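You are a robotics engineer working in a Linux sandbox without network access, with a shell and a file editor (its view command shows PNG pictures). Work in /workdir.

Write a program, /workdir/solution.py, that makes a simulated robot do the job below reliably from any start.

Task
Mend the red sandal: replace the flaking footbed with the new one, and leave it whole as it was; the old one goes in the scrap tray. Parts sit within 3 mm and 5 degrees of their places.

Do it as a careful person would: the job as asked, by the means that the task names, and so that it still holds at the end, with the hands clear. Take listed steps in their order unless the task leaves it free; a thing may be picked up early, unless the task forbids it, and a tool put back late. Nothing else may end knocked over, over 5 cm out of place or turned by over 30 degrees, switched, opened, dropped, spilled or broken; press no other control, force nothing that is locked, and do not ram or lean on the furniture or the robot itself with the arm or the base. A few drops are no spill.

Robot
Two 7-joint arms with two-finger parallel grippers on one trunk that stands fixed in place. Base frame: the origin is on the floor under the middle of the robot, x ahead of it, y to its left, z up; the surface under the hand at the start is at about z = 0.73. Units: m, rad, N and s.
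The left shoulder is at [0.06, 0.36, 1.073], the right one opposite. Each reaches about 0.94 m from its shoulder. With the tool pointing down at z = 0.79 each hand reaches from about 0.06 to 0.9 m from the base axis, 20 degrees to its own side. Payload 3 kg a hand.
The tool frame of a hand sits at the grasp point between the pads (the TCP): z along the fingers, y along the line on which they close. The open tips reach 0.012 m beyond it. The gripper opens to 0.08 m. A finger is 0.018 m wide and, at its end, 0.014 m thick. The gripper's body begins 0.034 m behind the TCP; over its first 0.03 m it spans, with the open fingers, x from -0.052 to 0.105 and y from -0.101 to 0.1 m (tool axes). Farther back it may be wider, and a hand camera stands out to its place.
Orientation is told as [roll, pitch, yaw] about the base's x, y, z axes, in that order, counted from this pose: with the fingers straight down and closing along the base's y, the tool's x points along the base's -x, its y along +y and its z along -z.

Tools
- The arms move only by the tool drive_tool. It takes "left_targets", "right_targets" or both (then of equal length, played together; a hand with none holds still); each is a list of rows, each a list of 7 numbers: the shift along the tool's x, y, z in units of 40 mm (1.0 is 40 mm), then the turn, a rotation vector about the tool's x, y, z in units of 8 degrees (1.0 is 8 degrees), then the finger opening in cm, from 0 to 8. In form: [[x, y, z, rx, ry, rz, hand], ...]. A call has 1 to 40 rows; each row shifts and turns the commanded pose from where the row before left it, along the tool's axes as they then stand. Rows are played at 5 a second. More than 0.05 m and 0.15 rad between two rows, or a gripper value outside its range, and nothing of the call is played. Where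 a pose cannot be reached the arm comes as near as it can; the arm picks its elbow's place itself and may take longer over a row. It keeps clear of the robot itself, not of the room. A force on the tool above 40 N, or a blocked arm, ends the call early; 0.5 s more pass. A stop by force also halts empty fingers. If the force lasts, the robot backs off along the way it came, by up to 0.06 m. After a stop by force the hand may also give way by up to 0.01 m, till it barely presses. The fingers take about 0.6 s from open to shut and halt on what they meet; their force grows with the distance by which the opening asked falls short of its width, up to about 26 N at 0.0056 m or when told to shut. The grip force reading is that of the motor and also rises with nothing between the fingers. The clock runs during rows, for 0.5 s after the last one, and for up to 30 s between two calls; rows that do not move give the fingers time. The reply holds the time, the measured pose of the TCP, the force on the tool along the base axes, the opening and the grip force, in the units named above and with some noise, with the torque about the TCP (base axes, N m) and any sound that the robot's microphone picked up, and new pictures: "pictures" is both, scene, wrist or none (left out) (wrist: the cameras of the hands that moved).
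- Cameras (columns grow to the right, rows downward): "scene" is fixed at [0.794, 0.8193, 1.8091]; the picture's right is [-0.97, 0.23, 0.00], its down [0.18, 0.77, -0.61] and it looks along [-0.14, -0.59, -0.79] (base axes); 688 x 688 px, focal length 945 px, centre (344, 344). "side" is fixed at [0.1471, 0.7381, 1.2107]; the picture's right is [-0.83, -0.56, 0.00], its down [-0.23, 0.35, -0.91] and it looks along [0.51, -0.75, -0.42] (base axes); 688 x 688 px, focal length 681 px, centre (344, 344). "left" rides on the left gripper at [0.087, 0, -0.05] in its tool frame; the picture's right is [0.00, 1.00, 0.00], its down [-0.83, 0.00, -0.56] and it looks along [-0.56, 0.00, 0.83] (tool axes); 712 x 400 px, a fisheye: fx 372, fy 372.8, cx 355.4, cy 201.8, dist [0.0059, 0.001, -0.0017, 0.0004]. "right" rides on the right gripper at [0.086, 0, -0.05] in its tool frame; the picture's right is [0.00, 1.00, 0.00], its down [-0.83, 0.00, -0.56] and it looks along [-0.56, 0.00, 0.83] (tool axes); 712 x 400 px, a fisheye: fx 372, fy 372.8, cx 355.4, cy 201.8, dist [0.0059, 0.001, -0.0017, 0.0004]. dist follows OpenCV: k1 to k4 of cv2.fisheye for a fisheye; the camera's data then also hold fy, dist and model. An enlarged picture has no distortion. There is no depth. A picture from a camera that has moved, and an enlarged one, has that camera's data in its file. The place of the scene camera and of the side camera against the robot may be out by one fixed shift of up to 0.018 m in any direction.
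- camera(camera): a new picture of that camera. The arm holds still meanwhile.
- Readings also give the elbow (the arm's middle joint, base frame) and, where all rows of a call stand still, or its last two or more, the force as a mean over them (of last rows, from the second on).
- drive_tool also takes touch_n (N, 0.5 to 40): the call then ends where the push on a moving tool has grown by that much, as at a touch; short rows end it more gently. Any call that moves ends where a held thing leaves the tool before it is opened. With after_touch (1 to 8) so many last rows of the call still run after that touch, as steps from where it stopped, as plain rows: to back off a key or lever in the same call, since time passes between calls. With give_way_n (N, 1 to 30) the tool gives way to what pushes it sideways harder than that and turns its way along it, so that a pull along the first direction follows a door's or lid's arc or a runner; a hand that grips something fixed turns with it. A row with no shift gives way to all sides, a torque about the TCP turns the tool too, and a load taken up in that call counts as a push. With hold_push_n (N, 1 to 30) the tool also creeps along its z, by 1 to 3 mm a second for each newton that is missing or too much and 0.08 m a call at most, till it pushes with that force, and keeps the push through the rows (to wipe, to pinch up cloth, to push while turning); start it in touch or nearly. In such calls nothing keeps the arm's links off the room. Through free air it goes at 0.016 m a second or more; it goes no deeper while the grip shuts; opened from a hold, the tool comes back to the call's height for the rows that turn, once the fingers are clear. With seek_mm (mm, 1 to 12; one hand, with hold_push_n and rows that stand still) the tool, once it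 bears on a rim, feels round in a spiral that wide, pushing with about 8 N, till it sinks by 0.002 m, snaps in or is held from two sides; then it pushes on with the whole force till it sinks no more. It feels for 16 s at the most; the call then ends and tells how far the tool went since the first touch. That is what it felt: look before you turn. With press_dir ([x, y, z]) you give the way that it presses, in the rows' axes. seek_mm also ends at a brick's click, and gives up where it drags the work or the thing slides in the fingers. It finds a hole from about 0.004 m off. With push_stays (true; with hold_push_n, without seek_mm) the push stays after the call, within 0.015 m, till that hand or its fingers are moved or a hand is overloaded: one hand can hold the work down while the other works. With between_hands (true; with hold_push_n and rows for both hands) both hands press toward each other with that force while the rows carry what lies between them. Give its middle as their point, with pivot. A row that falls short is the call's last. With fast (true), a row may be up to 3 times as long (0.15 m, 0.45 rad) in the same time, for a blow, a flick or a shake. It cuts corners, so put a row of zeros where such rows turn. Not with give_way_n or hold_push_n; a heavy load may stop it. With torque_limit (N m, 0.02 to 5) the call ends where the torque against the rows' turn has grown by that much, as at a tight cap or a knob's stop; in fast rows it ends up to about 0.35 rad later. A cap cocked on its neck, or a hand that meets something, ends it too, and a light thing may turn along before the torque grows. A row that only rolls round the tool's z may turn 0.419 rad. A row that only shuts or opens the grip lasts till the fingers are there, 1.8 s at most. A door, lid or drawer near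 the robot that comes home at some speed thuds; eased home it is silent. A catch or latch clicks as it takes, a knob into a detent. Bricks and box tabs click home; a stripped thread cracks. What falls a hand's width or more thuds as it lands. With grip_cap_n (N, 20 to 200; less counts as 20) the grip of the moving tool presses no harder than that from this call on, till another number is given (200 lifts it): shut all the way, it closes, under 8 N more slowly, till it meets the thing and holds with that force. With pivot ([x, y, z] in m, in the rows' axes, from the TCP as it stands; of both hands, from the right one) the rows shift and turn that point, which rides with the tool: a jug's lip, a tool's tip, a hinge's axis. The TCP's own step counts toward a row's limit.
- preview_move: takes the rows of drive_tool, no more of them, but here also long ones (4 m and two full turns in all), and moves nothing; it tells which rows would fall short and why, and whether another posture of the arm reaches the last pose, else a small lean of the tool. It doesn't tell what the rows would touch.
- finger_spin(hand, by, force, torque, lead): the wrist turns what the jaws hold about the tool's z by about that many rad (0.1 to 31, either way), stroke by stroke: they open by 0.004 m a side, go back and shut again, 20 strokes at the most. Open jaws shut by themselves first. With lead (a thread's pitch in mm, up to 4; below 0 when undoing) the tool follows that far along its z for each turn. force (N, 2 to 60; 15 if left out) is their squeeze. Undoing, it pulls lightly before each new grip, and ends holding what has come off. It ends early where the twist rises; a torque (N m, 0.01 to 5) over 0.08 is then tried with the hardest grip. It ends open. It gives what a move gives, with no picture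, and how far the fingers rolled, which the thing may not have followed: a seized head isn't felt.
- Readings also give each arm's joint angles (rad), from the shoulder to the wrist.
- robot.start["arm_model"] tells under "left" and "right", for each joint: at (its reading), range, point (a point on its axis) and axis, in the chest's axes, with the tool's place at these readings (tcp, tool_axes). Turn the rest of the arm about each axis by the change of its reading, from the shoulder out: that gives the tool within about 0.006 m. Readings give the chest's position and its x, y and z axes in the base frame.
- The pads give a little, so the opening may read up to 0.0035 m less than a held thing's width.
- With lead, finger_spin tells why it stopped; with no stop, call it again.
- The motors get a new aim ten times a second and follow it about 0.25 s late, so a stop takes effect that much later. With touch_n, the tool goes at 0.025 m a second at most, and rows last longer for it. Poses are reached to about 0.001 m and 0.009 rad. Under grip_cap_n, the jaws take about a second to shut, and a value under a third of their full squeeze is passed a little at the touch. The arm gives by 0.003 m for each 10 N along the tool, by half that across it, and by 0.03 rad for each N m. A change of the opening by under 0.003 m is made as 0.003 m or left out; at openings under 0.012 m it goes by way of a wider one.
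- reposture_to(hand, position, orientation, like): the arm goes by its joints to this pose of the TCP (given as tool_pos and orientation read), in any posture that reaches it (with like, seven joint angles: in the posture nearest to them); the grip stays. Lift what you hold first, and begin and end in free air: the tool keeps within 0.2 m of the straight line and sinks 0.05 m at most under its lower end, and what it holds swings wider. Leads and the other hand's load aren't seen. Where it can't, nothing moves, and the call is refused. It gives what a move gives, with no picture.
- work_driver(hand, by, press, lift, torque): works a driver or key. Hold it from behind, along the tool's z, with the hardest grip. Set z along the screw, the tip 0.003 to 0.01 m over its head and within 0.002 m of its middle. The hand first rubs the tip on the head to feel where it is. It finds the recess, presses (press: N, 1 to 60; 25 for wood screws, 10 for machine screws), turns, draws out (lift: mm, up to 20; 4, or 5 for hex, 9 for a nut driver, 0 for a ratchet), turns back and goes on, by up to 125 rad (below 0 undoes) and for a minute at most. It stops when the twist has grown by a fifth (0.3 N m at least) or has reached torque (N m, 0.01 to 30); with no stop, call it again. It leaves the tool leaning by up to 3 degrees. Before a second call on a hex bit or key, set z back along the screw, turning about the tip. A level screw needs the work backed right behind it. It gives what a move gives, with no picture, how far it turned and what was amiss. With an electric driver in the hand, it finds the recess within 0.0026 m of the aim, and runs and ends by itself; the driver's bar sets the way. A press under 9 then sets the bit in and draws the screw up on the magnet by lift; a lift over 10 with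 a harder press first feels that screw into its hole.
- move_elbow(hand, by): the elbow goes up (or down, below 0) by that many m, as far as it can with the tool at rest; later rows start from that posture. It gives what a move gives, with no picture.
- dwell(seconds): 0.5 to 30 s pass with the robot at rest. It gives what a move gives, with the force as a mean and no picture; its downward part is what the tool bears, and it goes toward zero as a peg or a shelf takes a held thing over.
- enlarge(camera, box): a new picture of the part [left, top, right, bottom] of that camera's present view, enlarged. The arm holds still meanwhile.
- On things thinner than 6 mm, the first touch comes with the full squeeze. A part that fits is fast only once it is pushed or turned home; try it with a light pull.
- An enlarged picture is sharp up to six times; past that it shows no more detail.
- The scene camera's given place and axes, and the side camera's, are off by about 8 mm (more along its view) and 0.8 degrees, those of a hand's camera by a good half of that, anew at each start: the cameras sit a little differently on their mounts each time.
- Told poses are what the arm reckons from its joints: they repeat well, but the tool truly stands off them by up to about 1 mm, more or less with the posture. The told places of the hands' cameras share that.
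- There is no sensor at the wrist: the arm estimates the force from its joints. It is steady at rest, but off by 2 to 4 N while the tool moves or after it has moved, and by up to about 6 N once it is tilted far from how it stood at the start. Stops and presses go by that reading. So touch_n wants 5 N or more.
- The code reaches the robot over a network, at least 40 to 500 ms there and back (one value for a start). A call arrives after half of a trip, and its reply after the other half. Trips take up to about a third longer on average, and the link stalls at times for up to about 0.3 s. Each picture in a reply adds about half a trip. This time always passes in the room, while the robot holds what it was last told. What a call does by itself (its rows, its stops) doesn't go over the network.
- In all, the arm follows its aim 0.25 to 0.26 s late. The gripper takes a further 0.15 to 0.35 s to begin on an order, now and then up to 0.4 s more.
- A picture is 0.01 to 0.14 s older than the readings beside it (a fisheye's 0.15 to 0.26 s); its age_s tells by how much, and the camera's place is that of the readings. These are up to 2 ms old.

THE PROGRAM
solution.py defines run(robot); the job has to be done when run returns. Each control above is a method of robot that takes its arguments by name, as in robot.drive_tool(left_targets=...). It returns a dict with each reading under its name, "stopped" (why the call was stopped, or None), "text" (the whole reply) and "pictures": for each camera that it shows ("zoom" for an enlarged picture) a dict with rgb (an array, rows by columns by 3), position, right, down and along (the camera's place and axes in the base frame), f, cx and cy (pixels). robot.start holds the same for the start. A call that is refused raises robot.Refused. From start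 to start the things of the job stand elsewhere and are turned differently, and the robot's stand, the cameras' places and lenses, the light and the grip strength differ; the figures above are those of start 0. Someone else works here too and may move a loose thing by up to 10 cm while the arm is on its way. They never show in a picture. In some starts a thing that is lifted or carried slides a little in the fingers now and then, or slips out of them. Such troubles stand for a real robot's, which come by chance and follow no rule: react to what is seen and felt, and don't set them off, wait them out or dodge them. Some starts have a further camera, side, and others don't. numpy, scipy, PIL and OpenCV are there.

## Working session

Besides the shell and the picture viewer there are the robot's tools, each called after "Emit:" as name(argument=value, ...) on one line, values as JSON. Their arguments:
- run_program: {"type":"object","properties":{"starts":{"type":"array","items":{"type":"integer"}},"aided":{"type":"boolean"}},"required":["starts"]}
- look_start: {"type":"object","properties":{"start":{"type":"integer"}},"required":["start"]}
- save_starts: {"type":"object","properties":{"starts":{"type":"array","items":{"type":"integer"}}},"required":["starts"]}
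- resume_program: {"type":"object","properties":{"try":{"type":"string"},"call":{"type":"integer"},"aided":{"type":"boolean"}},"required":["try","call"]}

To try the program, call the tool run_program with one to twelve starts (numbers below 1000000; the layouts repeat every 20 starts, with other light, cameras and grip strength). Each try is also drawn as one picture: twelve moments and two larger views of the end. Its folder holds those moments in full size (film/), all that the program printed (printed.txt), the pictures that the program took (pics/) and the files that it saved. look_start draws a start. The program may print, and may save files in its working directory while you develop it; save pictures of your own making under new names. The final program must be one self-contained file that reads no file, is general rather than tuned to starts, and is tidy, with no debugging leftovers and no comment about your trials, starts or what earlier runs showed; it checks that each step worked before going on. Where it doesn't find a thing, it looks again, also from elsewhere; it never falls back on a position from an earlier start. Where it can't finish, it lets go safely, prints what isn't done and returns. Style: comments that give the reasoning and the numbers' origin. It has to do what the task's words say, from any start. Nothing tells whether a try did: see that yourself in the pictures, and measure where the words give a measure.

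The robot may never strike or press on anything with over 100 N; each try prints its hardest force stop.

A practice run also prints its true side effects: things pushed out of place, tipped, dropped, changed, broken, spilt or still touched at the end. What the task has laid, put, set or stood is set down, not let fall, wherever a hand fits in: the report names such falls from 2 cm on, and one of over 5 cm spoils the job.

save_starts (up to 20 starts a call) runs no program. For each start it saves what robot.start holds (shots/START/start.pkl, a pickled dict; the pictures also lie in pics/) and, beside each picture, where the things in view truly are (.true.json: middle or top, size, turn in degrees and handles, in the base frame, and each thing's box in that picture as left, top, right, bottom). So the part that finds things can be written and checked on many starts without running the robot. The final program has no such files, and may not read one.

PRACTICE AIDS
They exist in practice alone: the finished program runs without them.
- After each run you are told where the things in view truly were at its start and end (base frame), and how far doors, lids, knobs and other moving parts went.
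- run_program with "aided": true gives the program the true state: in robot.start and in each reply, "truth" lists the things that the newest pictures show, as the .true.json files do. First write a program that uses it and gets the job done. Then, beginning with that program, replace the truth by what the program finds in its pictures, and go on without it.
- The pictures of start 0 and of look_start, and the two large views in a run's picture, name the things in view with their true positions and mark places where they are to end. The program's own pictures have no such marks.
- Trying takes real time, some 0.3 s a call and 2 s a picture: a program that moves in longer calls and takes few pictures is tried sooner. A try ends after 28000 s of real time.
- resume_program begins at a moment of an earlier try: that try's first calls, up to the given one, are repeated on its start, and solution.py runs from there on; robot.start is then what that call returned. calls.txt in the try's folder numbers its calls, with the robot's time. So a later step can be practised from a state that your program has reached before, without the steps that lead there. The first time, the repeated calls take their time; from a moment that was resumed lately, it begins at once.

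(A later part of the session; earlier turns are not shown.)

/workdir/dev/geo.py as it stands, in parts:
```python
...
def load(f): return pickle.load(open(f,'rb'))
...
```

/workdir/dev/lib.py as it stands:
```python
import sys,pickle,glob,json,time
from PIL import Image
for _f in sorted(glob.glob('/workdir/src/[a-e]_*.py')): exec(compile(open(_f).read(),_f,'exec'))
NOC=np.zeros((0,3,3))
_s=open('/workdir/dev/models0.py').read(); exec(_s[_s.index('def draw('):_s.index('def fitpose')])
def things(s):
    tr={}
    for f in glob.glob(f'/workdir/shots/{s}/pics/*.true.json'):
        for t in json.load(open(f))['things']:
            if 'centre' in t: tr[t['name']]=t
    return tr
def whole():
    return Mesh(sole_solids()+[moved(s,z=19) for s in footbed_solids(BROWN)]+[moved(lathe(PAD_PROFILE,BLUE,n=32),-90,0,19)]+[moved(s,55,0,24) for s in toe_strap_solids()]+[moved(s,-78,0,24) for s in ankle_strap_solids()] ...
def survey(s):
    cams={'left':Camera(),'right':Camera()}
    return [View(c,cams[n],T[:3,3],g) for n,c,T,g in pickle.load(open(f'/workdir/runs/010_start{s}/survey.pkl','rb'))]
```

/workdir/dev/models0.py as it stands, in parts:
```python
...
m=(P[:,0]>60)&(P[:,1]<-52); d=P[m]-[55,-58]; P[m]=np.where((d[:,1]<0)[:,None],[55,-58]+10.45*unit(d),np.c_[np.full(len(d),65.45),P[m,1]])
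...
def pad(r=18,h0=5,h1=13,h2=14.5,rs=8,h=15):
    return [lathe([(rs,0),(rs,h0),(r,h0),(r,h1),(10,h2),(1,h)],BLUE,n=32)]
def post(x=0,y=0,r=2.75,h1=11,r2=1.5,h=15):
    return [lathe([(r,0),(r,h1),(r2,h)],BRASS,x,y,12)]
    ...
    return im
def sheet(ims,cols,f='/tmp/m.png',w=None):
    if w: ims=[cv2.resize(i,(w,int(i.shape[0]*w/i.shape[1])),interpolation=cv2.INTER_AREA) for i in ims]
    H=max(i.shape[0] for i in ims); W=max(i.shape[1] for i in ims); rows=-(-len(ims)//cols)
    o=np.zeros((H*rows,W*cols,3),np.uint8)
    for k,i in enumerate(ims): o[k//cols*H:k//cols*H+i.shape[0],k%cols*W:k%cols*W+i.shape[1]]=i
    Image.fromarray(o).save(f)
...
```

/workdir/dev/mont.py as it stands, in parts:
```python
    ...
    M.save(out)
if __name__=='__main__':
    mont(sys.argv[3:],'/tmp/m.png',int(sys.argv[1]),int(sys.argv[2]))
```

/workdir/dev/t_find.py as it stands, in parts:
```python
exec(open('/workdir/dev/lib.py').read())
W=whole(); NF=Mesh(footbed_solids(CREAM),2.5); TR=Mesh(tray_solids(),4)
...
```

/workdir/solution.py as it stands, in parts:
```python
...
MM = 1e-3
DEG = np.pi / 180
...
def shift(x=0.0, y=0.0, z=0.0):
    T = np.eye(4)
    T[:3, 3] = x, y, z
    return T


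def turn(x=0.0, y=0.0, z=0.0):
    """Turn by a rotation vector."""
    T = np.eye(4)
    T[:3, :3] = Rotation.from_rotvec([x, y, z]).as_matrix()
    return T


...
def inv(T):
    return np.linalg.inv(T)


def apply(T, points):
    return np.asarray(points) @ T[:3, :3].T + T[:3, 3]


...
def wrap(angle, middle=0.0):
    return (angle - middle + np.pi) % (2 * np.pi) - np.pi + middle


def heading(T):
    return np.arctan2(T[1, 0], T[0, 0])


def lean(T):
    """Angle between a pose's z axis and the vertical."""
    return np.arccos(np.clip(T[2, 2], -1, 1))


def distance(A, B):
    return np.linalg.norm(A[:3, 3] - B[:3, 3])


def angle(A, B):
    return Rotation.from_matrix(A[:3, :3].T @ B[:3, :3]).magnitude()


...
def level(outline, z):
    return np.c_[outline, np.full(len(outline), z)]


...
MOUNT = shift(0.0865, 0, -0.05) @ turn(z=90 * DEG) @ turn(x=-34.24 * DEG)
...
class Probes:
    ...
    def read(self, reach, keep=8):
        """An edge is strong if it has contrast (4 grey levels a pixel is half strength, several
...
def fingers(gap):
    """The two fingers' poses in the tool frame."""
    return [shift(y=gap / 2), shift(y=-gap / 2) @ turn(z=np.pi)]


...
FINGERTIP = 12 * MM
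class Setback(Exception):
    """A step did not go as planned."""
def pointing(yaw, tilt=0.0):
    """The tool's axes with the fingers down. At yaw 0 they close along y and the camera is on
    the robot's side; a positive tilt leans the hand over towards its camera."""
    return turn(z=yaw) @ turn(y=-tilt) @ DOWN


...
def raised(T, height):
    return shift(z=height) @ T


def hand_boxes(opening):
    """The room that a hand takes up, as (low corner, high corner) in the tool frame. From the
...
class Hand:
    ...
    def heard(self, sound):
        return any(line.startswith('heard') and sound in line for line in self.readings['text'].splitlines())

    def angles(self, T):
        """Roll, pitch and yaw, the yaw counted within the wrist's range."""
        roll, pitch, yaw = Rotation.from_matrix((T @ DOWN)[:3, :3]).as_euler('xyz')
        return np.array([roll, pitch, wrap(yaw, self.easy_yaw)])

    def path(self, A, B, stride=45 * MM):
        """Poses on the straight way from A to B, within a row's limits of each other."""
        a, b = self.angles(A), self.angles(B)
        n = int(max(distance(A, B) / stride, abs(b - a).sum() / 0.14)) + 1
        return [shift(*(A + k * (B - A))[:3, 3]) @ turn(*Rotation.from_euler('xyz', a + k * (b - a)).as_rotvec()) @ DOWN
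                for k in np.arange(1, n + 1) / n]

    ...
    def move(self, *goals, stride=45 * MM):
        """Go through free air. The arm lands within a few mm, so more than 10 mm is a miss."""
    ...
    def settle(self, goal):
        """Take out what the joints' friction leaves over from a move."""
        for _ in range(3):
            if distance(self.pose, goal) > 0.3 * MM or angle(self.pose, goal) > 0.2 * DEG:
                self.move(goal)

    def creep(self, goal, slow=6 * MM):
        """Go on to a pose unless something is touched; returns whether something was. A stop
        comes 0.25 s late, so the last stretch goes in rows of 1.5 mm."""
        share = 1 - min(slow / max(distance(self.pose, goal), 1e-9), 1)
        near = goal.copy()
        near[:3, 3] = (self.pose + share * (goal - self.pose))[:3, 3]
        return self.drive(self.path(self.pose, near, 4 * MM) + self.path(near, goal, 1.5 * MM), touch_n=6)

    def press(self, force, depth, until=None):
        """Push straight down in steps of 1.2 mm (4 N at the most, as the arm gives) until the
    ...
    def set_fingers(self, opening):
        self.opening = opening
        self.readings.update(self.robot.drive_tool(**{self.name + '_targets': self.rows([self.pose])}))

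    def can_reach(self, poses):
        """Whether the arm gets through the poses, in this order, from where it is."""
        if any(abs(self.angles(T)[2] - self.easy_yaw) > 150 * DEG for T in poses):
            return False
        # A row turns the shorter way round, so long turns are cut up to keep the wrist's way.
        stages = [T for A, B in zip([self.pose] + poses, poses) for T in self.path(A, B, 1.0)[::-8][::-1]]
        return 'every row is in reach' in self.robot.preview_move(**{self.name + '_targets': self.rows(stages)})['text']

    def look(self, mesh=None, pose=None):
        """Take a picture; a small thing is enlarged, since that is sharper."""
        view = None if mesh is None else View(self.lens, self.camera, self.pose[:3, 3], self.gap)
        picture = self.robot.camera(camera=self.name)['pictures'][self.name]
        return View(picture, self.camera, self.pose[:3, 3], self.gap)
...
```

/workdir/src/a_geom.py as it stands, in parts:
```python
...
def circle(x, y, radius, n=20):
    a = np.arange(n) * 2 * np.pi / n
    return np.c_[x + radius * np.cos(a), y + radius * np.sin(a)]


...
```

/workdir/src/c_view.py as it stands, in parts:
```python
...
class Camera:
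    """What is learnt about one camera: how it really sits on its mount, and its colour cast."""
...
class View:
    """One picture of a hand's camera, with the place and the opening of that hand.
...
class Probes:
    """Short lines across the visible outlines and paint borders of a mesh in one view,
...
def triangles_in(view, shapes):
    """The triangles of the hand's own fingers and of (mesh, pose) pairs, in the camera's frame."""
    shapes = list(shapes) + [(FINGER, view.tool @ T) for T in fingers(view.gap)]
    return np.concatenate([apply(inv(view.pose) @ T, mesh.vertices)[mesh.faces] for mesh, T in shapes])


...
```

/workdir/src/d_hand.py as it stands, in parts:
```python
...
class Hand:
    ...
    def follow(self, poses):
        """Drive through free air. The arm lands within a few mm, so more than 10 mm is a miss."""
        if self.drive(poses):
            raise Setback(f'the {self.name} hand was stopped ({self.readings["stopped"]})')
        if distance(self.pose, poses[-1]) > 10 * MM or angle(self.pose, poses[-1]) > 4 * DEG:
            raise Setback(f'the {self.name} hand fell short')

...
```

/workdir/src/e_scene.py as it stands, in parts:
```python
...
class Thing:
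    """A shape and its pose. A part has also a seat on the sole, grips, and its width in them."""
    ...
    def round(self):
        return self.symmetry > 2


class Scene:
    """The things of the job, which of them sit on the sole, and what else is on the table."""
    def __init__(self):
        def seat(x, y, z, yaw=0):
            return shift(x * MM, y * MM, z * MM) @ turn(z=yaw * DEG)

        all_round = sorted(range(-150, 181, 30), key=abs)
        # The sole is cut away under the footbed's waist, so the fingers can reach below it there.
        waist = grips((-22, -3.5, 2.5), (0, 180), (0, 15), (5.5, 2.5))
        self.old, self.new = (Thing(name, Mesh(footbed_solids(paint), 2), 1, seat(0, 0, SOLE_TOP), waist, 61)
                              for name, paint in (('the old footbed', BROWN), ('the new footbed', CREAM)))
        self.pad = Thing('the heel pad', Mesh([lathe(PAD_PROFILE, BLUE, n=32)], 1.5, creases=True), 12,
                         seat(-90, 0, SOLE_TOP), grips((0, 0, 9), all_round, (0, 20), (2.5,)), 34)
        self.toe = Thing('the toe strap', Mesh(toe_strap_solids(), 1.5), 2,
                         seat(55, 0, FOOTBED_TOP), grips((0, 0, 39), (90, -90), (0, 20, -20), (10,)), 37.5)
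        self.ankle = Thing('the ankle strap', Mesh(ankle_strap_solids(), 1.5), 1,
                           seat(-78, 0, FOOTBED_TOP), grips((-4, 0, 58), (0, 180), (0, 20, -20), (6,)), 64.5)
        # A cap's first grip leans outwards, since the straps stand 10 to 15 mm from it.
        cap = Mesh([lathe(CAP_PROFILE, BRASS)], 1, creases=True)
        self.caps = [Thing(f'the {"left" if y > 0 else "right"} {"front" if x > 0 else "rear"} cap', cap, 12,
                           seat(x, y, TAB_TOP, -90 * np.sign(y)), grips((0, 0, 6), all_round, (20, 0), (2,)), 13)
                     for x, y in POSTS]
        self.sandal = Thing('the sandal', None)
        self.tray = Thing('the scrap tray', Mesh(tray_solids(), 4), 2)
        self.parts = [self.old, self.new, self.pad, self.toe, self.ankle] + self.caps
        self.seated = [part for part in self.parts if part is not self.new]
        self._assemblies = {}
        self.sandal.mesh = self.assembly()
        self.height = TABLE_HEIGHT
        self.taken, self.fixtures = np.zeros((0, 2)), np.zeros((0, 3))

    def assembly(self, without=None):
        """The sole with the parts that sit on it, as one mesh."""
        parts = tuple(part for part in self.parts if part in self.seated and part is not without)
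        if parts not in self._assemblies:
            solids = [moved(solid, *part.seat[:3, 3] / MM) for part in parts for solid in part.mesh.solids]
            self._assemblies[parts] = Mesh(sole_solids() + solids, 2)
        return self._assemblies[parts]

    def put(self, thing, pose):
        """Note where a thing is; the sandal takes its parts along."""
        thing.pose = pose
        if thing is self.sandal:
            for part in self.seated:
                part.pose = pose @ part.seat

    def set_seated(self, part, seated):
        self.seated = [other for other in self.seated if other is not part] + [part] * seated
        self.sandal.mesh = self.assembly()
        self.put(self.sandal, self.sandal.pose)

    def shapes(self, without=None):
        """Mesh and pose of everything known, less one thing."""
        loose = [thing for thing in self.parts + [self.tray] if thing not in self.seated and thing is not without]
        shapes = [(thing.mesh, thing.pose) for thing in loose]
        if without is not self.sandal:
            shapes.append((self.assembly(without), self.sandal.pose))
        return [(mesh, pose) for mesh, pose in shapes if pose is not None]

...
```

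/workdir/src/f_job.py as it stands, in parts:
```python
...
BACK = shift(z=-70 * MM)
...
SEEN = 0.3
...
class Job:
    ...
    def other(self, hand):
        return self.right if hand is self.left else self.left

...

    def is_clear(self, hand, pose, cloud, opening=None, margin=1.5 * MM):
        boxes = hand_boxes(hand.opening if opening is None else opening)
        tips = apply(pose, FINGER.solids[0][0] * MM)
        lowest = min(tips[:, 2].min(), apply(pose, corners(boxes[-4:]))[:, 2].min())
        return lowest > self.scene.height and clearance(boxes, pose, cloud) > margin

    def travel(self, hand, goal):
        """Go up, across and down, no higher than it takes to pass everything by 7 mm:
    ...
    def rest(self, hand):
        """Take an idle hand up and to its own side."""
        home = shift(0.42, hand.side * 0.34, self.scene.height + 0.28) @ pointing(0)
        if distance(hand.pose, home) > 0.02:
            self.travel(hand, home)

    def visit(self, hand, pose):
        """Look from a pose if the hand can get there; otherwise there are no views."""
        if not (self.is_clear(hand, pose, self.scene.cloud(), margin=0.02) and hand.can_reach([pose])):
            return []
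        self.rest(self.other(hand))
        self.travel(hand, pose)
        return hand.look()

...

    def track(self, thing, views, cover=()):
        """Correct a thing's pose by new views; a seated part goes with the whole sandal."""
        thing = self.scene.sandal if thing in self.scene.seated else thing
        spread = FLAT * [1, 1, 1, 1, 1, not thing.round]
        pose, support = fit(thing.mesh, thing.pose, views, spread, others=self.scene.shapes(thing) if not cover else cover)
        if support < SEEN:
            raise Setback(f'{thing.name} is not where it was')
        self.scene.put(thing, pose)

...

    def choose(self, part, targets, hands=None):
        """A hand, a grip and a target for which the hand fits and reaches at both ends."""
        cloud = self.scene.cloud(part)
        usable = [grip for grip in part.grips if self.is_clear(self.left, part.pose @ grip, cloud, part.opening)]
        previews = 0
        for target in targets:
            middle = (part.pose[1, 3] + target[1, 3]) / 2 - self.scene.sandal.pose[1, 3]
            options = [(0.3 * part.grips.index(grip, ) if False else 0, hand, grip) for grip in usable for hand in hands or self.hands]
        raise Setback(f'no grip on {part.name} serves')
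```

```bash
cd /workdir; python3 - <<'E'
s=open('src/f_job.py').read()
s=s[:s.index('    def choose(self')]
s=s.replace('''    def track(self, thing, views, cover=()):''','''    def look(self, hand, thing=None):
        """Views from where the hand is, with a closer one of a thing that is small."""
        if hand.load:
            self.scene.put(hand.load, hand.pose @ hand.hold)
        return hand.look(thing.mesh, thing.pose) if thing else hand.look()

    def track(self, thing, views):''').replace("others=self.scene.shapes(thing) if not cover else cover)","others=self.scene.shapes(thing))")
s+='''    def choose(self, part, targets, hands=None):
        """The first target, with the best hand and grip, for which the hand fits and reaches
        at both ends."""
        cloud = self.scene.cloud(part)
        grips = part.grips[:1] if part in self.scene.caps and part in self.scene.seated else part.grips
        usable = [(0.1 * rank + (not self.is_clear(part.pose @ grip, cloud, part.opening, 5 * MM)), grip)
                  for rank, grip in enumerate(grips) if self.is_clear(part.pose @ grip, cloud, part.opening)]
        previews = 0
        for target in targets if usable else ():
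            def cost(option):
                hand, rank, grip = option
                middle = (part.pose[1, 3] + target[1, 3]) / 2 - self.scene.sandal.pose[1, 3]
                twist = max(abs(hand.angles(T @ grip)[2] - hand.easy_yaw) for T in (part.pose, target))
                return rank + 2 * max(twist - 100 * DEG, 0) + 20 * max(-hand.side * middle, 0)

            for hand, _, grip in sorted(((hand, *option) for hand in hands or self.hands for option in usable), key=cost):
                if previews < 30 and self.is_clear(target @ grip, cloud, part.opening):
                    previews += 1
                    if hand.can_reach([part.pose @ grip @ BACK, part.pose @ grip, target @ grip]):
                        return hand, grip, target
        raise Setback(f'no grip on {part.name} serves')

    def take_hold(self, hand, part, grip):
        """Look at a part from above its grip, go down on it and shut the fingers."""
        self.rest(self.other(hand))
        hand.opening = part.opening
        self.travel(hand, part.pose @ grip @ BACK)
        self.track(part, self.look(hand, None if part in self.scene.seated else part))
        pose = part.pose @ grip
        hand.move(pose @ shift(z=-55 * MM))
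        if hand.creep(pose):
            raise Setback(f'something is in the way at {part.name}')
        hand.settle(pose)
        hand.set_fingers(0)
        if abs(hand.gap - part.width) > 4 * MM:
            raise Setback(f'the fingers missed {part.name}')
        hand.load, hand.hold = part, inv(hand.pose) @ part.pose

    def check_grip(self, hand):
        part = hand.load
        if abs(hand.gap - part.width) > 5 * MM:
            hand.load = None
            raise Setback(f'{part.name} slipped out of the fingers')

    def lift(self, hand):
        """Draw the held part straight up, 2 mm past the posts' tips. A cap holds on with about
        7 N, more than the sandal weighs, so the other hand bears on the toe strap meanwhile."""
        scene, part, holder = self.scene, hand.load, self.other(hand)
        fast = part in scene.caps and part in scene.seated
        if fast:
            # Leaning away by 35 degrees and 8 mm off the middle, it keeps 30 mm from the first hand.
            spot = (scene.toe.pose @ shift(0, -hand.side * 8 * MM, 41 * MM)
                    @ pointing(hand.side * 90 * DEG, 35 * DEG) @ shift(z=-FINGERTIP))
            holder.opening = 0
            self.travel(holder, spot @ BACK)
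            holder.move(raised(spot, 4 * MM), stride=15 * MM)
            if holder.press(12, 14 * MM) < 8:
                raise Setback('the toe strap is not under the holding hand')
        hand.move(raised(hand.pose, 17 * MM), stride=2 * MM)
        if fast:
            holder.move(spot @ BACK)
        scene.set_seated(part, False)
        self.check_grip(hand)

    def see_hold(self, hand, views):
        """Measure how the part sits in the fingers. It can slide between the pads and turn
        about the line that joins them; in the other ways they keep it."""
        part = hand.load
        self.check_grip(hand)
        spread = np.array([2.5 * MM, 0.7 * MM, 2.5 * MM, 0.7 * DEG, 2 * DEG, 1 * DEG])
        tool = views[0].tool
        pose, support = fit(part.mesh, tool @ hand.hold, views, spread, frame=tool)
        if support < SEEN:
            raise Setback(f'{part.name} is not to be seen in the fingers')
        part.pose, hand.hold = pose, inv(tool) @ pose

    def let_go(self, hand):
        """Open, back off along the fingers and look at the part from there."""
        part = hand.load
        self.scene.put(part, hand.pose @ hand.hold)
        hand.load = None
        hand.set_fingers(part.opening)
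        hand.move(hand.pose @ BACK, stride=15 * MM)
        return self.look(hand, part)

    # ----- moving parts

    def hover(self, hand, base, place):
        """Bring the held part over a place on the sandal or the tray, 7 mm higher than posts
        and rim, and measure both. A footbed hides what is under it, so it stops short first."""
        part = hand.load

        def over():
            return raised(base.pose @ place, 41 * MM - place[2, 3]) @ inv(hand.hold)

        hides = part in (self.scene.old, self.scene.new)
        if hides:
            towards = np.sign(hand.pose[1, 3] - over()[1, 3])
            self.travel(hand, shift(y=towards * 0.11) @ over())
            views = self.look(hand)
            self.see_hold(hand, views)
            self.track(base, views)
        self.travel(hand, over())
        views = self.look(hand, part)
        self.see_hold(hand, views)
        if not hides:
            self.track(base, views)
        hand.move(over())
        hand.settle(over())

    def free_places(self, part):
        """Poses on bare table with 30 mm of room around the part, the nearest first."""
        room = self.scene.room(part)
        places = level(np.mgrid[0.28:0.8:0.015, -0.6:0.6:0.015].reshape(2, -1).T, self.scene.height)
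        places = places[room(places) > 30 * MM]
        upright = turn(z=heading(part.pose))
        outline = apply(upright, part.mesh.cloud[::len(part.mesh.cloud) // 100 + 1])
        for place in places[np.argsort(np.linalg.norm(places - part.pose[:3, 3], axis=1))]:
            if room(outline + place).min() > 30 * MM:
                yield shift(*place) @ upright

    def set_aside(self, part):
        """Take a part off the sandal and stand it on the table."""
        own = [self.left if part.seat[1, 3] > 0 else self.right] if part in self.scene.caps else None
        hand, grip, target = self.choose(part, self.free_places(part), own)
        self.take_hold(hand, part, grip)
        self.lift(hand)
        self.travel(hand, raised(target, 10 * MM) @ inv(hand.hold))
        self.see_hold(hand, self.look(hand, part))
        hand.creep(target @ inv(hand.hold))
        views = self.let_go(hand)
        part.pose = target
        self.track(part, views)

    def scrap(self, part):
        """Lay a footbed along the middle of the tray. The fingertips reach 3 mm below it,
        so it is let go 5 mm over the tray's floor, which is 4 mm thick."""
        tray = self.scene.tray
        hand, grip, target = self.choose(part, [tray.pose @ shift(z=9 * MM) @ turn(z=yaw) for yaw in
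                                                sorted((0, np.pi), key=lambda a: abs(wrap(heading(tray.pose) + a - heading(part.pose))))])
        place = inv(tray.pose) @ target
        self.take_hold(hand, part, grip)
        self.lift(hand)
        self.hover(hand, tray, place)
        if hand.creep(tray.pose @ place @ inv(hand.hold)):
            raise Setback(f'{part.name} does not go down into the tray')
        views = self.let_go(hand)
        part.pose = tray.pose @ raised(place, -5 * MM)
        self.track(part, views)

    def misfit(self, part):
        """How far a part is from its seat: a distance and an angle."""
        seat = self.scene.sandal.pose @ part.seat
        return distance(part.pose, seat), lean(inv(seat) @ part.pose) if part.round else angle(part.pose, seat)

    def put_on(self, part):
        """Lower a part onto its posts, or the pad into its hole; press a cap till it clicks."""
        scene, sandal = self.scene, self.scene.sandal
        turns = sorted(wrap(np.arange(part.symmetry) * 2 * np.pi / part.symmetry), key=abs) if part.round else [0]
        hand, grip, target = self.choose(part, [sandal.pose @ part.seat @ turn(z=a) for a in turns])
        place = inv(sandal.pose) @ target
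        self.take_hold(hand, part, grip)
        self.lift(hand)
        self.hover(hand, sandal, place)
        goal = sandal.pose @ place @ inv(hand.hold)
        if part in scene.caps:
            if hand.creep(raised(goal, 2.5 * MM)):
                raise Setback(f'{part.name} missed its post')
            force = hand.press(15, 10 * MM, until='snap')
            if not hand.heard('snap'):
                raise Setback(f'{part.name} did not click')
            hand.move(raised(hand.pose, force * 0.3 * MM))
        else:
            hand.creep(goal)
            self.see_hold(hand, self.look(hand, part))
            off, turned = self.misfit(part)
            if off > 2 * MM or turned > 3 * DEG:
                raise Setback(f'{part.name} does not go down on its seat')
        views = self.let_go(hand)
        scene.set_seated(part, True)
        self.track(part, views)
        spread = np.array([1 * MM, 1 * MM, 1.5 * MM, 1.5 * DEG, 1.5 * DEG, 1 * DEG * (not part.round)])
        part.pose, support = fit(part.mesh, part.pose, views, spread, others=scene.shapes(part))
        off, turned = self.misfit(part)
        if support < SEEN or off > 2 * MM or turned > 3 * DEG:
            scene.set_seated(part, False)
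            raise Setback(f'{part.name} does not sit right')
        scene.put(sandal, sandal.pose)

    # ----- sliding the sandal

    def rooms(self, room, stations):
        """The room around the sandal at stations (x, y, yaw)."""
        outline = self.scene.sandal.mesh.cloud[::25, :2] @ [1, 1j]
        points = outline * np.exp(1j * stations[..., 2:]) + stations[..., :1] + 1j * stations[..., 1:2]
        return room(np.stack([points.real, points.imag], -1)).min(-1)

    def workplace(self):
        """Toe away from the robot and near its middle, so that each hand has a side to itself."""
        stations = level(np.mgrid[0.44:0.7:0.01, -0.12:0.125:0.01].reshape(2, -1).T, 0)
        rooms = self.rooms(self.scene.room(self.scene.sandal), stations)
        x, y, _ = stations[np.argmax(np.minimum(rooms, 0.06) - 0.2 * np.hypot(stations[:, 0] - 0.5, stations[:, 1]))]
        return shift(x, y, self.scene.height)

    def route(self, goal):
        """Poses of the sandal on a way with one bend that keeps clear of everything."""
        pose = self.scene.sandal.pose
        start = np.array([*pose[:2, 3], heading(pose)])
        end = np.array([*goal[:2, 3], wrap(heading(goal), start[2])])
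        random = np.random.default_rng(0)
        bends = start + random.random((150, 3)) * (end - start) + random.normal(size=(150, 3)) * [0.04, 0.04, 0.1]
        ways = np.concatenate([np.linspace(start, bends, 15), np.linspace(bends, end, 15)]).swapaxes(0, 1)
        rooms = self.rooms(self.scene.room(self.scene.sandal), ways)
        lengths = np.linalg.norm(np.diff(ways, axis=1) * [1, 1, 0.1], axis=2).sum(1)
        best = np.argmin(50 * (np.maximum(0.03 - rooms, 0) ** 2).sum(1) + 0.2 * lengths)
        if rooms[best].min() < min(8 * MM, rooms[best, 0] - MM):
            raise Setback('there is no clear way for the sandal')
        return [shift(x, y, pose[2, 3]) @ turn(z=yaw) for x, y, yaw in ways[best]]

    def slide(self, goal):
        """Guide the sandal over the table by its toe strap, without lifting it."""
        sandal = self.scene.sandal
        hand, grip, _ = self.choose(sandal, [goal])
        self.take_hold(hand, sandal, grip)
        stages = [hand.pose] + [T @ inv(hand.hold) for T in self.route(goal)]
        hand.follow([T for A, B in zip(stages, stages[1:]) for T in hand.path(A, B, 12 * MM)])
        self.track(sandal, self.let_go(hand))

    # ----- the whole

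    def insist(self, action, *things):
        action(*things)

    def mend(self):
        scene = self.scene
        self.insist(self.get_bearings)
        home = scene.sandal.pose
        self.insist(self.slide, self.workplace())
        for part in scene.caps + [scene.ankle, scene.toe, scene.pad]:
            self.insist(self.set_aside, part)
        self.insist(self.scrap, scene.old)
        for part in [scene.new, scene.pad, scene.toe, scene.ankle] + scene.caps[::-1]:
            self.insist(self.put_on, part)
        self.insist(self.slide, home)
        for hand in self.hands:
            self.rest(hand)


def run(robot):
    try:
        Job(robot).mend()
    except Setback as setback:
        print('Not done:', setback)
'''
s=s.replace('''    def is_clear(self, hand, pose, cloud, opening=None, margin=1.5 * MM):
        boxes = hand_boxes(hand.opening if opening is None else opening)
''','''    def is_clear(self, pose, cloud, opening, margin=1.5 * MM):
        """Whether a hand at a pose keeps off the table and off the points of a cloud."""
        boxes = hand_boxes(opening)
''').replace("self.is_clear(hand, pose, self.scene.cloud(), margin=0.02)","self.is_clear(pose, self.scene.cloud(), hand.opening, 0.02)")
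open('src/f_job.py','w').write(s)
s=open('src/e_scene.py').read()
s=s.replace("self.sandal = Thing('the sandal', None)","self.sandal = Thing('the sandal', None, grips=[self.toe.seat @ grip for grip in self.toe.grips[:2]], width=37.5)")
open('src/e_scene.py','w').write(s)
E
cat > dev/spy.py <<'E'

# ======== development only ========
import pickle, os, time as _time, sys as _sys
_S = dict(n=0, truth=[], log=open('spy.txt', 'w'), job=None, calls=0, t0=_time.time(), last={})
def _log(*a):
    print('[%d %.0fs]' % (_S['calls'], _S['job'].left.readings['clock'] if _S['job'] else 0), *a, file=_S['log'], flush=True)
class _Robot:
    def __init__(s, r): s.r = r; s.start = r.start; s.Refused = r.Refused; s.note(r.start)
    def note(s, rep):
        tr = [t for t in rep.get('truth') or [] if 'centre' in t]
        if tr: _S['truth'] = tr
    def __getattr__(s, k):
        def f(**kw):
            rep = getattr(s.r, k)(**kw); _S['calls'] += 1; s.note(rep)
            if k == 'drive_tool':
                ex = [l[:160] for l in rep['text'].split('\n') if not l.startswith(('left_', 'right_', 'chest', 'clock', 'stops so'))]
                if ex: _log('   ', ex)
            if k == 'preview_move' and 'every row' not in rep['text']: _log('    preview:', rep['text'][:150].replace('\n', ' '))
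            return rep
        return f
_NAMES = {'the sandal': 'red sandal sole', 'the scrap tray': 'scrap tray', 'the old footbed': 'flaking footbed', 'the new footbed': 'new footbed', 'the heel pad': 'heel pad', 'the toe strap': 'toe strap', 'the ankle strap': 'ankle strap'}
def _name(mesh):
    sc = _S['job'].scene
    for t in sc.parts + [sc.tray]:
        if t.mesh is mesh: return _NAMES.get(t.name, 'brass cap')
    return 'red sandal sole'
_CEN = {'red sandal sole': 17, 'scrap tray': 15, 'flaking footbed': 2.5, 'new footbed': 2.5, 'heel pad': 7.5, 'toe strap': 20.5, 'ankle strap': 32, 'brass cap': 6}
def _err(name, T):
    c = apply(T, [0, 0, _CEN[name] * MM]); ts = [t for t in _S['truth'] if t['name'] == name]
    if not ts: return 'no truth'
    t = min(ts, key=lambda t: np.linalg.norm(c - t['centre']))
    return 'err %s yaw %.0f/%.0f tilt %.0f/%.0f' % (np.round((c - t['centre']) * 1000, 1), heading(T) / DEG, t['yaw'], lean(T) / DEG, t['tilt'])
_fit = fit
def fit(mesh, pose, views, spread, frame=None, others=(), **kw):
    T, sup = _fit(mesh, pose, views, spread, frame, others, **kw); name = _name(mesh); _S['n'] += 1
    d = inv(frame if frame is not None else shift(*pose[:3, 3]))
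    rv = Rotation.from_matrix((d @ T @ inv(pose) @ inv(d))[:3, :3]).as_rotvec() / DEG
    _log('  fit %d %s %s sup %.2f moved %s %s %s' % (_S['n'], _sys._getframe(1).f_code.co_name, name, sup, np.round(((d @ T)[:3, 3] - (d @ pose)[:3, 3]) * 1000, 1), np.round(rv, 1), _err(name, T)))
    ids = []
    for v in views:
        if not hasattr(v, 'id'):
            v.id = _S['v'] = _S.get('v', 0) + 1
            pickle.dump(dict(lens=v.lens, place=v.tool[:3, 3], gap=v.gap, truth=_S['truth']), open('view%d.pkl' % v.id, 'wb'))
        ids.append((v.id, v.camera.mount, v.camera.tint))
    sc = _S['job'].scene
    def key(m):
        for i, t in enumerate(sc.parts + [sc.tray]):
            if t.mesh is m: return i
        for parts, a in sc._assemblies.items():
            if a is m: return tuple(sc.parts.index(p) for p in parts)
    pickle.dump(dict(mesh=key(mesh), pose=pose, views=ids, spread=spread, frame=frame, others=[(key(m), P) for m, P in others], T=T, sup=sup, name=name, by=_sys._getframe(1).f_code.co_name), open('fit%d.pkl' % _S['n'], 'wb'))
    return T, sup
_cal = calibrate
def calibrate(views, mesh=None, pose=None):
    r = _cal(views, mesh, pose)
    _log('  calibrate %d views sup %.2f' % (len(views), r[1]), _err('red sandal sole', r[0]) if mesh else '', [np.round((c.mount - MOUNT)[:3, 3] * 1000, 1) for c in {v.camera for v in views}])
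    return r
def _wrap(cls, k, post=None):
    f = getattr(cls, k)
    def g(self, *a, **kw):
        d = [getattr(x, 'name', None) for x in a]
        if cls is Job: _log(k, [x for x in d if x], 'real %.0f' % (_time.time() - _S['t0']))
        try: r = f(self, *a, **kw)
        except Setback as e:
            _log('  !!', k, e); raise
        if post: post(self, a, r)
        return r
    setattr(cls, k, g)
for _k in ('get_bearings', 'set_aside', 'scrap', 'put_on', 'slide', 'recover', 'find', 'press_home', 'stand_up'):
    if hasattr(Job, _k): _wrap(Job, _k)
_wrap(Hand, 'press', lambda h, a, r: _log('  press', h.name, 'F %.1f' % r, np.round(h.pose[:3, 3], 4)))
_wrap(Hand, 'creep', lambda h, a, r: _log('  creep', h.name, 'stopped' if r else '', 'at', np.round(h.pose[:3, 3], 3), np.round(h.angles(h.pose) / DEG), 'off', np.round((h.pose - a[0])[:3, 3] * 1000, 1), 'F %.1f' % h.bearing))
_wrap(Hand, 'set_fingers', lambda h, a, r: a[0] or _log('  shut', h.name, 'gap %.1f' % (h.gap * 1000), 'gf', h.readings[h.name + '_gripper_force']))
_init = Job.__init__
def _i(self, robot): _init(self, robot); _S['job'] = self
Job.__init__ = _i
_run = run
def run(robot):
    _run(_Robot(robot)); _log('end real %.0f' % (_time.time() - _S['t0']))
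E
cat > dev/build.sh <<'E'
#!/bin/bash
cd /workdir
python3 - "$@" <<'P'
import glob,sys
s='\n\n'.join(open(f).read().rstrip('\n')+'\n' for f in sorted(glob.glob('src/[a-z]_*.py')))
for f in sys.argv[1:]: s+=open('dev/'+f+'.py').read()
open('solution.py','w').write(s); compile(s,'solution.py','exec')
P
E
chmod +x dev/build.sh; dev/build.sh spy; python3 -m pyflakes solution.py 2>&1 | head
```

```text
python3.13: No module named pyflakes
```

Emit:
run_program(starts=[0], aided=true)

```text
start 0: the program ran to its end; ended at 228 s after 113 calls; force stops 0; side effects: rs cap2 is still touched; picture: runs/011_start0/film.png
truly, at the start (base frame, m): red sandal sole middle [0.611, 0.072, 0.747], turned -92.0 degrees; new footbed middle [0.622, 0.34, 0.748], turned 0.0 degrees; heel pad middle [0.613, 0.162, 0.757], turned -92.0 degrees; toe strap middle [0.609, 0.017, 0.775], turned -92.0 degrees; ankle strap middle [0.613, 0.15, 0.786], turned -92.0 degrees; brass cap middle [0.551, 0.019, 0.763], turned -92.0 degrees; brass cap middle [0.667, 0.015, 0.763], turned -92.0 degrees; brass cap middle [0.563, 0.133, 0.763], turned -92.0 degrees; brass cap middle [0.661, 0.13, 0.763], turned -92.0 degrees; flaking footbed middle [0.611, 0.072, 0.751], turned -92.0 degrees; scrap tray top [0.584, -0.197, 0.734], turned -95.0 degrees; scrap tray middle [0.584, -0.197, 0.745], turned -95.0 degrees
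truly, at the end (base frame, m): red sandal sole middle [0.5, 0.034, 0.747], turned -3.0 degrees; new footbed middle [0.622, 0.34, 0.748], turned 0.0 degrees; heel pad middle [0.41, 0.039, 0.757], turned -10.0 degrees; toe strap middle [0.554, 0.031, 0.775], turned -3.0 degrees; ankle strap middle [0.422, 0.039, 0.786], turned -3.0 degrees; brass cap middle [0.552, -0.027, 0.763], turned -3.0 degrees; brass cap middle [0.595, 0.12, 0.736], turned -3.0 degrees; brass cap middle [0.474, -0.046, 0.746], turned -3.0 degrees; brass cap middle [0.445, 0.135, 0.736], turned -3.0 degrees; flaking footbed middle [0.499, 0.034, 0.751], turned -3.0 degrees; scrap tray top [0.584, -0.197, 0.734], turned -95.0 degrees; scrap tray middle [0.584, -0.197, 0.745], turned -95.0 degrees; leaflet middle [0.879, 0.112, 0.863], turned -88.0 degrees
Not done: the right rear cap is not to be seen in the fingers
```

```bash
cd /workdir; cat runs/011_start0/spy.txt | cut -c1-190; cat > dev/show.py <<'E'
exec(open('/workdir/dev/lib.py').read())
_SC=Scene()
def meshof(k):
    if isinstance(k,tuple):
        _SC.seated=[_SC.parts[i] for i in k]; return _SC.assembly()
    return (_SC.parts+[_SC.tray])[k].mesh
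def loadfit(run,n):
    d='/workdir/runs/'+run; f=pickle.load(open(f'{d}/fit{n}.pkl','rb')); vs=[]
    for i,mount,tint in f['views']:
        v=pickle.load(open(f'{d}/view{i}.pkl','rb')); c=Camera(); c.mount=mount; c.tint=tint
        vs.append(View(v['lens'],c,v['place'],v['gap'])); vs[-1].truth=v['truth']
    f['views']=vs; f['mesh']=meshof(f['mesh']); f['others']=[(meshof(k),T) for k,T in f['others']]
    return f
def picture(f,T=None,k=-1):
    v=f['views'][k]; T=f['T'] if T is None else T; sc=1.0 if v.rgb.shape[0]>500 else 2
    im=cv2.resize(v.rgb.astype(np.uint8),None,fx=sc,fy=sc,interpolation=cv2.INTER_CUBIC)
    p=Probes(v,f['mesh'],inv(v.pose)@T,triangles_in(v,f['others']),most=3000)
    if len(p.uv):
        pl,stn=p.read(0.001); ok=(stn*np.exp(-0.5*(pl/(1.5*np.hypot(0.7*p.metres,0.00025))[:,None])**2)).max(1)
        for (a,b),q in zip(p.uv,ok): cv2.circle(im,(int(((a+.5)*sc-.5)*16),int(((b+.5)*sc-.5)*16)),24,(0,255,255) if q>0.3 else (255,0,255),-1,cv2.LINE_AA,4)
    cv2.putText(im,'%s %.2f'%(f['by'],f['sup']),(5,25),0,0.9,(255,255,0),2)
    return cv2.resize(im,(int(im.shape[1]*450/im.shape[0]),450),interpolation=cv2.INTER_AREA)
def rows(ims,W=1700):
    out=[];cur=[]
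    for im in ims+[None]:
        if im is None or sum(i.shape[1] for i in cur)+im.shape[1]>W:
            r=np.hstack(cur); out.append(r); cur=[]
        cur.append(im)
    w=max(r.shape[1] for r in out)
    Image.fromarray(np.vstack([np.pad(r,((0,0),(0,w-r.shape[1]),(0,0))) for r in out])).save('/tmp/m.png')
if __name__=='__main__':
    ims=[]; run=None
    for a in sys.argv[1:]:
        if '_start' in a: run=a; continue
        n,*k=a.split(':'); ims.append(picture(loadfit(run,int(n)),k=int(k[0]) if k else -1))
    rows(ims)
E
```

```text
[0 0s] get_bearings [] real 0
[1 0s]     ["left joints allow a turn about the tool's z of: [4.014, -1.92]"]
[3 4s]     ["left joints allow a turn about the tool's z of: [4.363, -2.094]"]
[5 7s]     ["left joints allow a turn about the tool's z of: [3.84, -1.92]"]
[7 11s]     ["right joints allow a turn about the tool's z of: [1.92, -4.014]"]
[9 15s]     ["right joints allow a turn about the tool's z of: [2.094, -3.84]"]
[11 19s]     ["right joints allow a turn about the tool's z of: [1.92, -3.84]"]
[12 23s]   calibrate 3 views sup 0.74  [array([-3.3, -2.7, -6.7])]
[12 23s]   calibrate 3 views sup 0.67  [array([-3.3, -4.3,  1.5])]
[12 23s]   fit 1 detect red sandal sole sup 0.49 moved [-8.   5.5  0.9] [-0.2 -0.  -1.7] err [ 1.  -1.4  0.9] yaw -92/-92 tilt 0/0
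[12 23s]   fit 2 detect red sandal sole sup 0.31 moved [ 3.1  3.1 -1.2] [-0.1  0.1  0.3] err [ 12.1 266.1  -1.2] yaw 0/-92 tilt 0/0
[12 23s]   fit 3 detect red sandal sole sup 0.15 moved [ 4.5 -4.4 -0.8] [0.1 0.  6.3] err [ -1.5 -26.4  -0.8] yaw 76/-92 tilt 0/0
[12 23s]   fit 4 detect scrap tray sup 0.51 moved [-3.2  7.  -0.5] [-0.3  0.5 -4.4] err [ 2.9 -1.  -0.5] yaw -4/-95 tilt 1/0
[12 23s]   fit 5 detect scrap tray sup 0.51 moved [-3.2  7.  -0.3] [-0.2  0.5  5.6] err [ 2.9 -0.9 -0.3] yaw 176/-95 tilt 1/0
[12 23s]   fit 6 detect scrap tray sup 0.10 moved [-5.  -2.4  2.9] [ 0.  -0.2 -2.4] err [15.9  4.6  2.9] yaw 28/-95 tilt 0/0
[12 23s]   fit 7 detect new footbed sup 0.68 moved [2.9 3.3 1.2] [-0.2 -0.   0.1] err [ 0.9 -1.7  1.7] yaw 0/0 tilt 0/0
[12 23s]   fit 8 detect new footbed sup 0.16 moved [14.8 -1.5  3.7] [ 0.  -0.  -9.5] err [-17.2  -6.5   4.2] yaw 160/0 tilt 0/0
[12 23s]   fit 9 detect new footbed sup 0.31 moved [6.9 5.8 5.7] [ 0.3  0.  -1.6] err [ -10.1 -269.2    6.2] yaw -92/0 tilt 0/0
[14 23s]     ["right joints allow a turn about the tool's z of: [2.793, -4.538]"]
[15 41s]     ["left joints allow a turn about the tool's z of: [5.411, -1.047]"]
[18 46s]     ["left joints allow a turn about the tool's z of: [3.84, -2.269]"]
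[21 51s]     ["left joints allow a turn about the tool's z of: [2.443, -3.665]"]
[23 56s]     preview: right hand would fall short: row 1 (row 1: the arm would meet the other arm; short by 0.166 m and 0.297 rad; no clear posture reaches the last pose fr
[24 56s]     preview: right hand would fall short: row 1 (row 1: the arm would meet the other arm; short by 0.134 m and 0.244 rad; no clear posture reaches the last pose fr
[25 56s]     preview: right hand would fall short: row 3 (row 3: the arm would meet the other arm; short by 0.151 m and 0.803 rad; no clear posture reaches the last pose fr
[25 56s]   calibrate 3 views sup 0.63 err [-0.2  0.5  0.4] yaw -92/-92 tilt 0/0 [array([-3.5, -3.6, -7.1])]
[25 56s]   fit 10 track scrap tray sup 0.50 moved [ 0.2  0.1 -2.9] [-0.2  0.5  0.1] err [ 3.2 -0.8 -3.4] yaw -4/-95 tilt 1/0
[25 56s]   fit 11 track new footbed sup 0.68 moved [-1.5  2.2 -0.2] [-0.   0.1  0. ] err [-0.6  0.5  1.5] yaw 0/0 tilt 0/0
[25 56s] slide [] real 87
[26 56s]     preview: right hand would fall short: row 1, 2, 3, 4 (row 1: the arm would meet the other arm; short by 0.072 m and 0.0 rad; no clear posture reaches the last 
[28 56s]     ["left joints allow a turn about the tool's z of: [1.571, -5.236]"]
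[29 64s]   fit 12 track red sandal sole sup 0.61 moved [-0.2  0.  -0.3] [-0.2 -0.1 -0. ] err [-0.4  0.5  0.1] yaw -92/-92 tilt 0/0
[30 64s]     ["left joints allow a turn about the tool's z of: [1.571, -5.236]"]
[31 66s]     ["left joints allow a turn about the tool's z of: [1.571, -5.236]"]
[31 71s]   creep left  at [0.609 0.019 0.795] [  -0.    0. -181.] off [ 0.1  1.3 -0. ] F 1.5
[32 71s]     ["left joints allow a turn about the tool's z of: [1.571, -5.236]"]
[33 72s]     ["left joints allow a turn about the tool's z of: [1.571, -5.236]"]
[34 73s]     ["left joints allow a turn about the tool's z of: [1.571, -5.236]"]
[35 74s]     ["left joints allow a turn about the tool's z of: [1.571, -5.236]"]
[35 77s]   shut left gap 37.3 gf 26.2
[36 77s]     ["left joints allow a turn about the tool's z of: [3.316, -3.665]"]
[37 86s]     ["left joints allow a turn about the tool's z of: [3.316, -3.665]"]
[38 87s]     ["left joints allow a turn about the tool's z of: [3.316, -3.665]"]
[39 89s]   fit 13 track red sandal sole sup 0.57 moved [0.5 3.8 0. ] [ 0.  -0.1 -2.8] err [0.5 0.3 0.2] yaw -3/-3 tilt 0/0
[39 89s] set_aside ['the left rear cap'] real 162
[41 89s]     ["left joints allow a turn about the tool's z of: [3.142, -4.014]"]
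[42 94s]   fit 14 track red sandal sole sup 0.57 moved [-0.2  0.1  0.1] [0.1 0.  0.2] err [0.3 0.4 0.3] yaw -3/-3 tilt 0/0
[43 94s]     ["left joints allow a turn about the tool's z of: [3.316, -4.014]"]
[44 95s]     ["left joints allow a turn about the tool's z of: [3.316, -4.189]"]
[44 100s]   creep left  at [0.443 0.09  0.774] [  0. -20. -93.] off [-0.1  0.3  1.1] F -0.1
[45 100s]     ["left joints allow a turn about the tool's z of: [3.316, -4.189]"]
[46 101s]     ["left joints allow a turn about the tool's z of: [3.316, -4.189]"]
[47 102s]     ["left joints allow a turn about the tool's z of: [3.316, -4.189]"]
[48 104s]     ["left joints allow a turn about the tool's z of: [3.316, -4.189]"]
[48 105s]   shut left gap 13.0 gf 26.2
[49 105s]     ["right joints allow a turn about the tool's z of: [4.014, -1.571]"]
[50 112s]     ["right joints allow a turn about the tool's z of: [4.189, -1.571]"]
[51 114s]     ["right joints allow a turn about the tool's z of: [4.189, -1.571]"]
[52 115s]     ["right joints allow a turn about the tool's z of: [4.189, -1.571]"]
[53 116s]     ["right joints allow a turn about the tool's z of: [4.189, -1.571]"]
[54 117s]     ["right joints allow a turn about the tool's z of: [4.189, -1.571]"]
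[54 118s]   press right F 12.0 [0.5543 0.0171 0.8095]
[55 118s]     ["left joints allow a turn about the tool's z of: [3.316, -4.189]", 'heard: pop']
[56 121s]     ["right joints allow a turn about the tool's z of: [4.014, -1.571]"]
[57 123s]     ["left joints allow a turn about the tool's z of: [3.142, -4.363]"]
[59 126s]   fit 15 see_hold brass cap sup 0.60 moved [-0.5 -0.1 -0.2] [ 0.   0.9 -0. ] err [ 0.3 -0.6  0.3] yaw -93/-3 tilt 1/1
[60 126s]     ["left joints allow a turn about the tool's z of: [3.142, -4.363]"]
[60 129s]   creep left  at [0.446 0.139 0.747] [ -0. -21. -93.] off [ 0.5 -0.3  0.8] F -0.2
[61 129s]     ["left joints allow a turn about the tool's z of: [3.142, -4.363]"]
[62 130s]     ["left joints allow a turn about the tool's z of: [3.142, -4.189]"]
[64 132s]   fit 16 track brass cap sup 0.74 moved [-0.   0.4 -0.3] [ 0.  0. -0.] err [-0.   0.4  0.1] yaw -93/-3 tilt 0/0
[64 132s] set_aside ['the left front cap'] real 285
[66 132s]     ["right joints allow a turn about the tool's z of: [2.793, -4.538]"]
[67 140s]     ["left joints allow a turn about the tool's z of: [2.967, -4.014]"]
[68 143s]   fit 17 track red sandal sole sup 0.59 moved [-0.   0.3  0. ] [0.1 0.  0.1] err [0.2 0.7 0.4] yaw -3/-3 tilt 0/0
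[69 143s]     ["left joints allow a turn about the tool's z of: [2.967, -4.014]"]
[70 145s]     ["left joints allow a turn about the tool's z of: [3.142, -4.189]"]
[70 149s]   creep left  at [0.558 0.093 0.773] [  0. -20. -93.] off [ 0.3 -0.6  0.1] F 0.6
[71 149s]     ["left joints allow a turn about the tool's z of: [3.142, -4.189]"]
[72 150s]     ["left joints allow a turn about the tool's z of: [3.142, -4.189]"]
[73 152s]     ["left joints allow a turn about the tool's z of: [3.142, -4.189]"]
[74 153s]     ["left joints allow a turn about the tool's z of: [3.142, -4.189]"]
[74 154s]   shut left gap 13.0 gf 25.6
[75 154s]     ["right joints allow a turn about the tool's z of: [4.014, -1.571]"]
[76 160s]     ["right joints allow a turn about the tool's z of: [4.189, -1.571]"]
[77 162s]     ["right joints allow a turn about the tool's z of: [4.189, -1.571]"]
[78 164s]     ["right joints allow a turn about the tool's z of: [4.189, -1.571]"]
[79 165s]     ["right joints allow a turn about the tool's z of: [4.189, -1.571]"]
[80 166s]     ["right joints allow a turn about the tool's z of: [4.189, -1.571]"]
[81 167s]     ["right joints allow a turn about the tool's z of: [4.189, -1.571]"]
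[81 168s]   press right F 13.1 [0.5541 0.0166 0.8095]
[82 168s]     ["left joints allow a turn about the tool's z of: [3.142, -1.047]", 'heard: pop']
[83 171s]     ["right joints allow a turn about the tool's z of: [4.014, -1.571]"]
[84 173s]     ["left joints allow a turn about the tool's z of: [2.967, -4.189]"]
[86 175s]   fit 18 see_hold brass cap sup 0.60 moved [-0.8 -0.1  0.5] [ 0.   0.9 -0. ] err [ 0.1 -1.   0.4] yaw -93/-3 tilt 1/0
[87 175s]     ["left joints allow a turn about the tool's z of: [2.967, -4.189]", "stopped in row 7 (left hand): the force on the tool changed by as much as was asked; the commanded pose now
[87 179s]   creep left stopped at [0.595 0.124 0.745] [ -0. -21. -92.] off [ 0.3 -0.3 -0.4] F 2.1
[88 179s]     ["left joints allow a turn about the tool's z of: [2.967, -4.189]"]
[89 180s]     ["left joints allow a turn about the tool's z of: [2.967, -4.014]"]
[91 182s]   fit 19 track brass cap sup 0.71 moved [ 0.1  0.  -0.3] [0. 0. 0.] err [0.1 0.  0.1] yaw -93/-3 tilt 0/0
[91 182s] set_aside ['the right rear cap'] real 392
[93 182s]     ["left joints allow a turn about the tool's z of: [4.538, -2.793]"]
[94 190s]     ["right joints allow a turn about the tool's z of: [3.84, -3.491]"]
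[95 193s]   fit 20 track red sandal sole sup 0.59 moved [-0.4 -0.2  0.9] [ 0.3  0.1 -0.1] err [-0.1  0.4  1.2] yaw -3/-3 tilt 0/0
[96 193s]     ["right joints allow a turn about the tool's z of: [3.84, -3.491]"]
[97 195s]     ["right joints allow a turn about the tool's z of: [4.014, -3.665]"]
[97 200s]   creep right  at [ 0.437 -0.015  0.773] [ -0. -20.  87.] off [-0.1 -0.  -0.3] F 1.9
[98 200s]     ["right joints allow a turn about the tool's z of: [4.014, -3.665]"]
[99 201s]     ["right joints allow a turn about the tool's z of: [4.014, -3.665]"]
[100 202s]     ["right joints allow a turn about the tool's z of: [4.014, -3.665]"]
[101 203s]     ["right joints allow a turn about the tool's z of: [4.014, -3.665]"]
[101 205s]   shut right gap 13.0 gf 25.5
[102 205s]     ["left joints allow a turn about the tool's z of: [2.967, -4.189]"]
[103 211s]     ["left joints allow a turn about the tool's z of: [2.967, -4.189]"]
[104 213s]     ["left joints allow a turn about the tool's z of: [2.967, -4.189]"]
[105 214s]     ["left joints allow a turn about the tool's z of: [2.967, -4.189]"]
[106 216s]     ["left joints allow a turn about the tool's z of: [2.967, -4.189]"]
[107 217s]     ["left joints allow a turn about the tool's z of: [2.967, -4.189]"]
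[108 218s]     ["left joints allow a turn about the tool's z of: [2.967, -4.189]"]
[108 219s]   press left F 12.6 [0.5559 0.0462 0.8091]
[109 219s]     ["right joints allow a turn about the tool's z of: [4.014, -3.665]", 'heard: pop']
[110 222s]     ["left joints allow a turn about the tool's z of: [2.967, -4.189]"]
[111 224s]     ["right joints allow a turn about the tool's z of: [4.189, -3.491]"]
[113 227s]   fit 21 see_hold brass cap sup 0.30 moved [-1.8 -0.2  1.2] [ 0.  -0.5  0. ] err [0.6 2.5 0.3] yaw 87/-3 tilt 1/0
[113 227s]   !! set_aside the right rear cap is not to be seen in the fingers
[113 227s] end real 491
```

```bash
cd /workdir; python3 dev/show.py 011_start0 15 18 21 21:0 19 20
```

```text
(no output)
```

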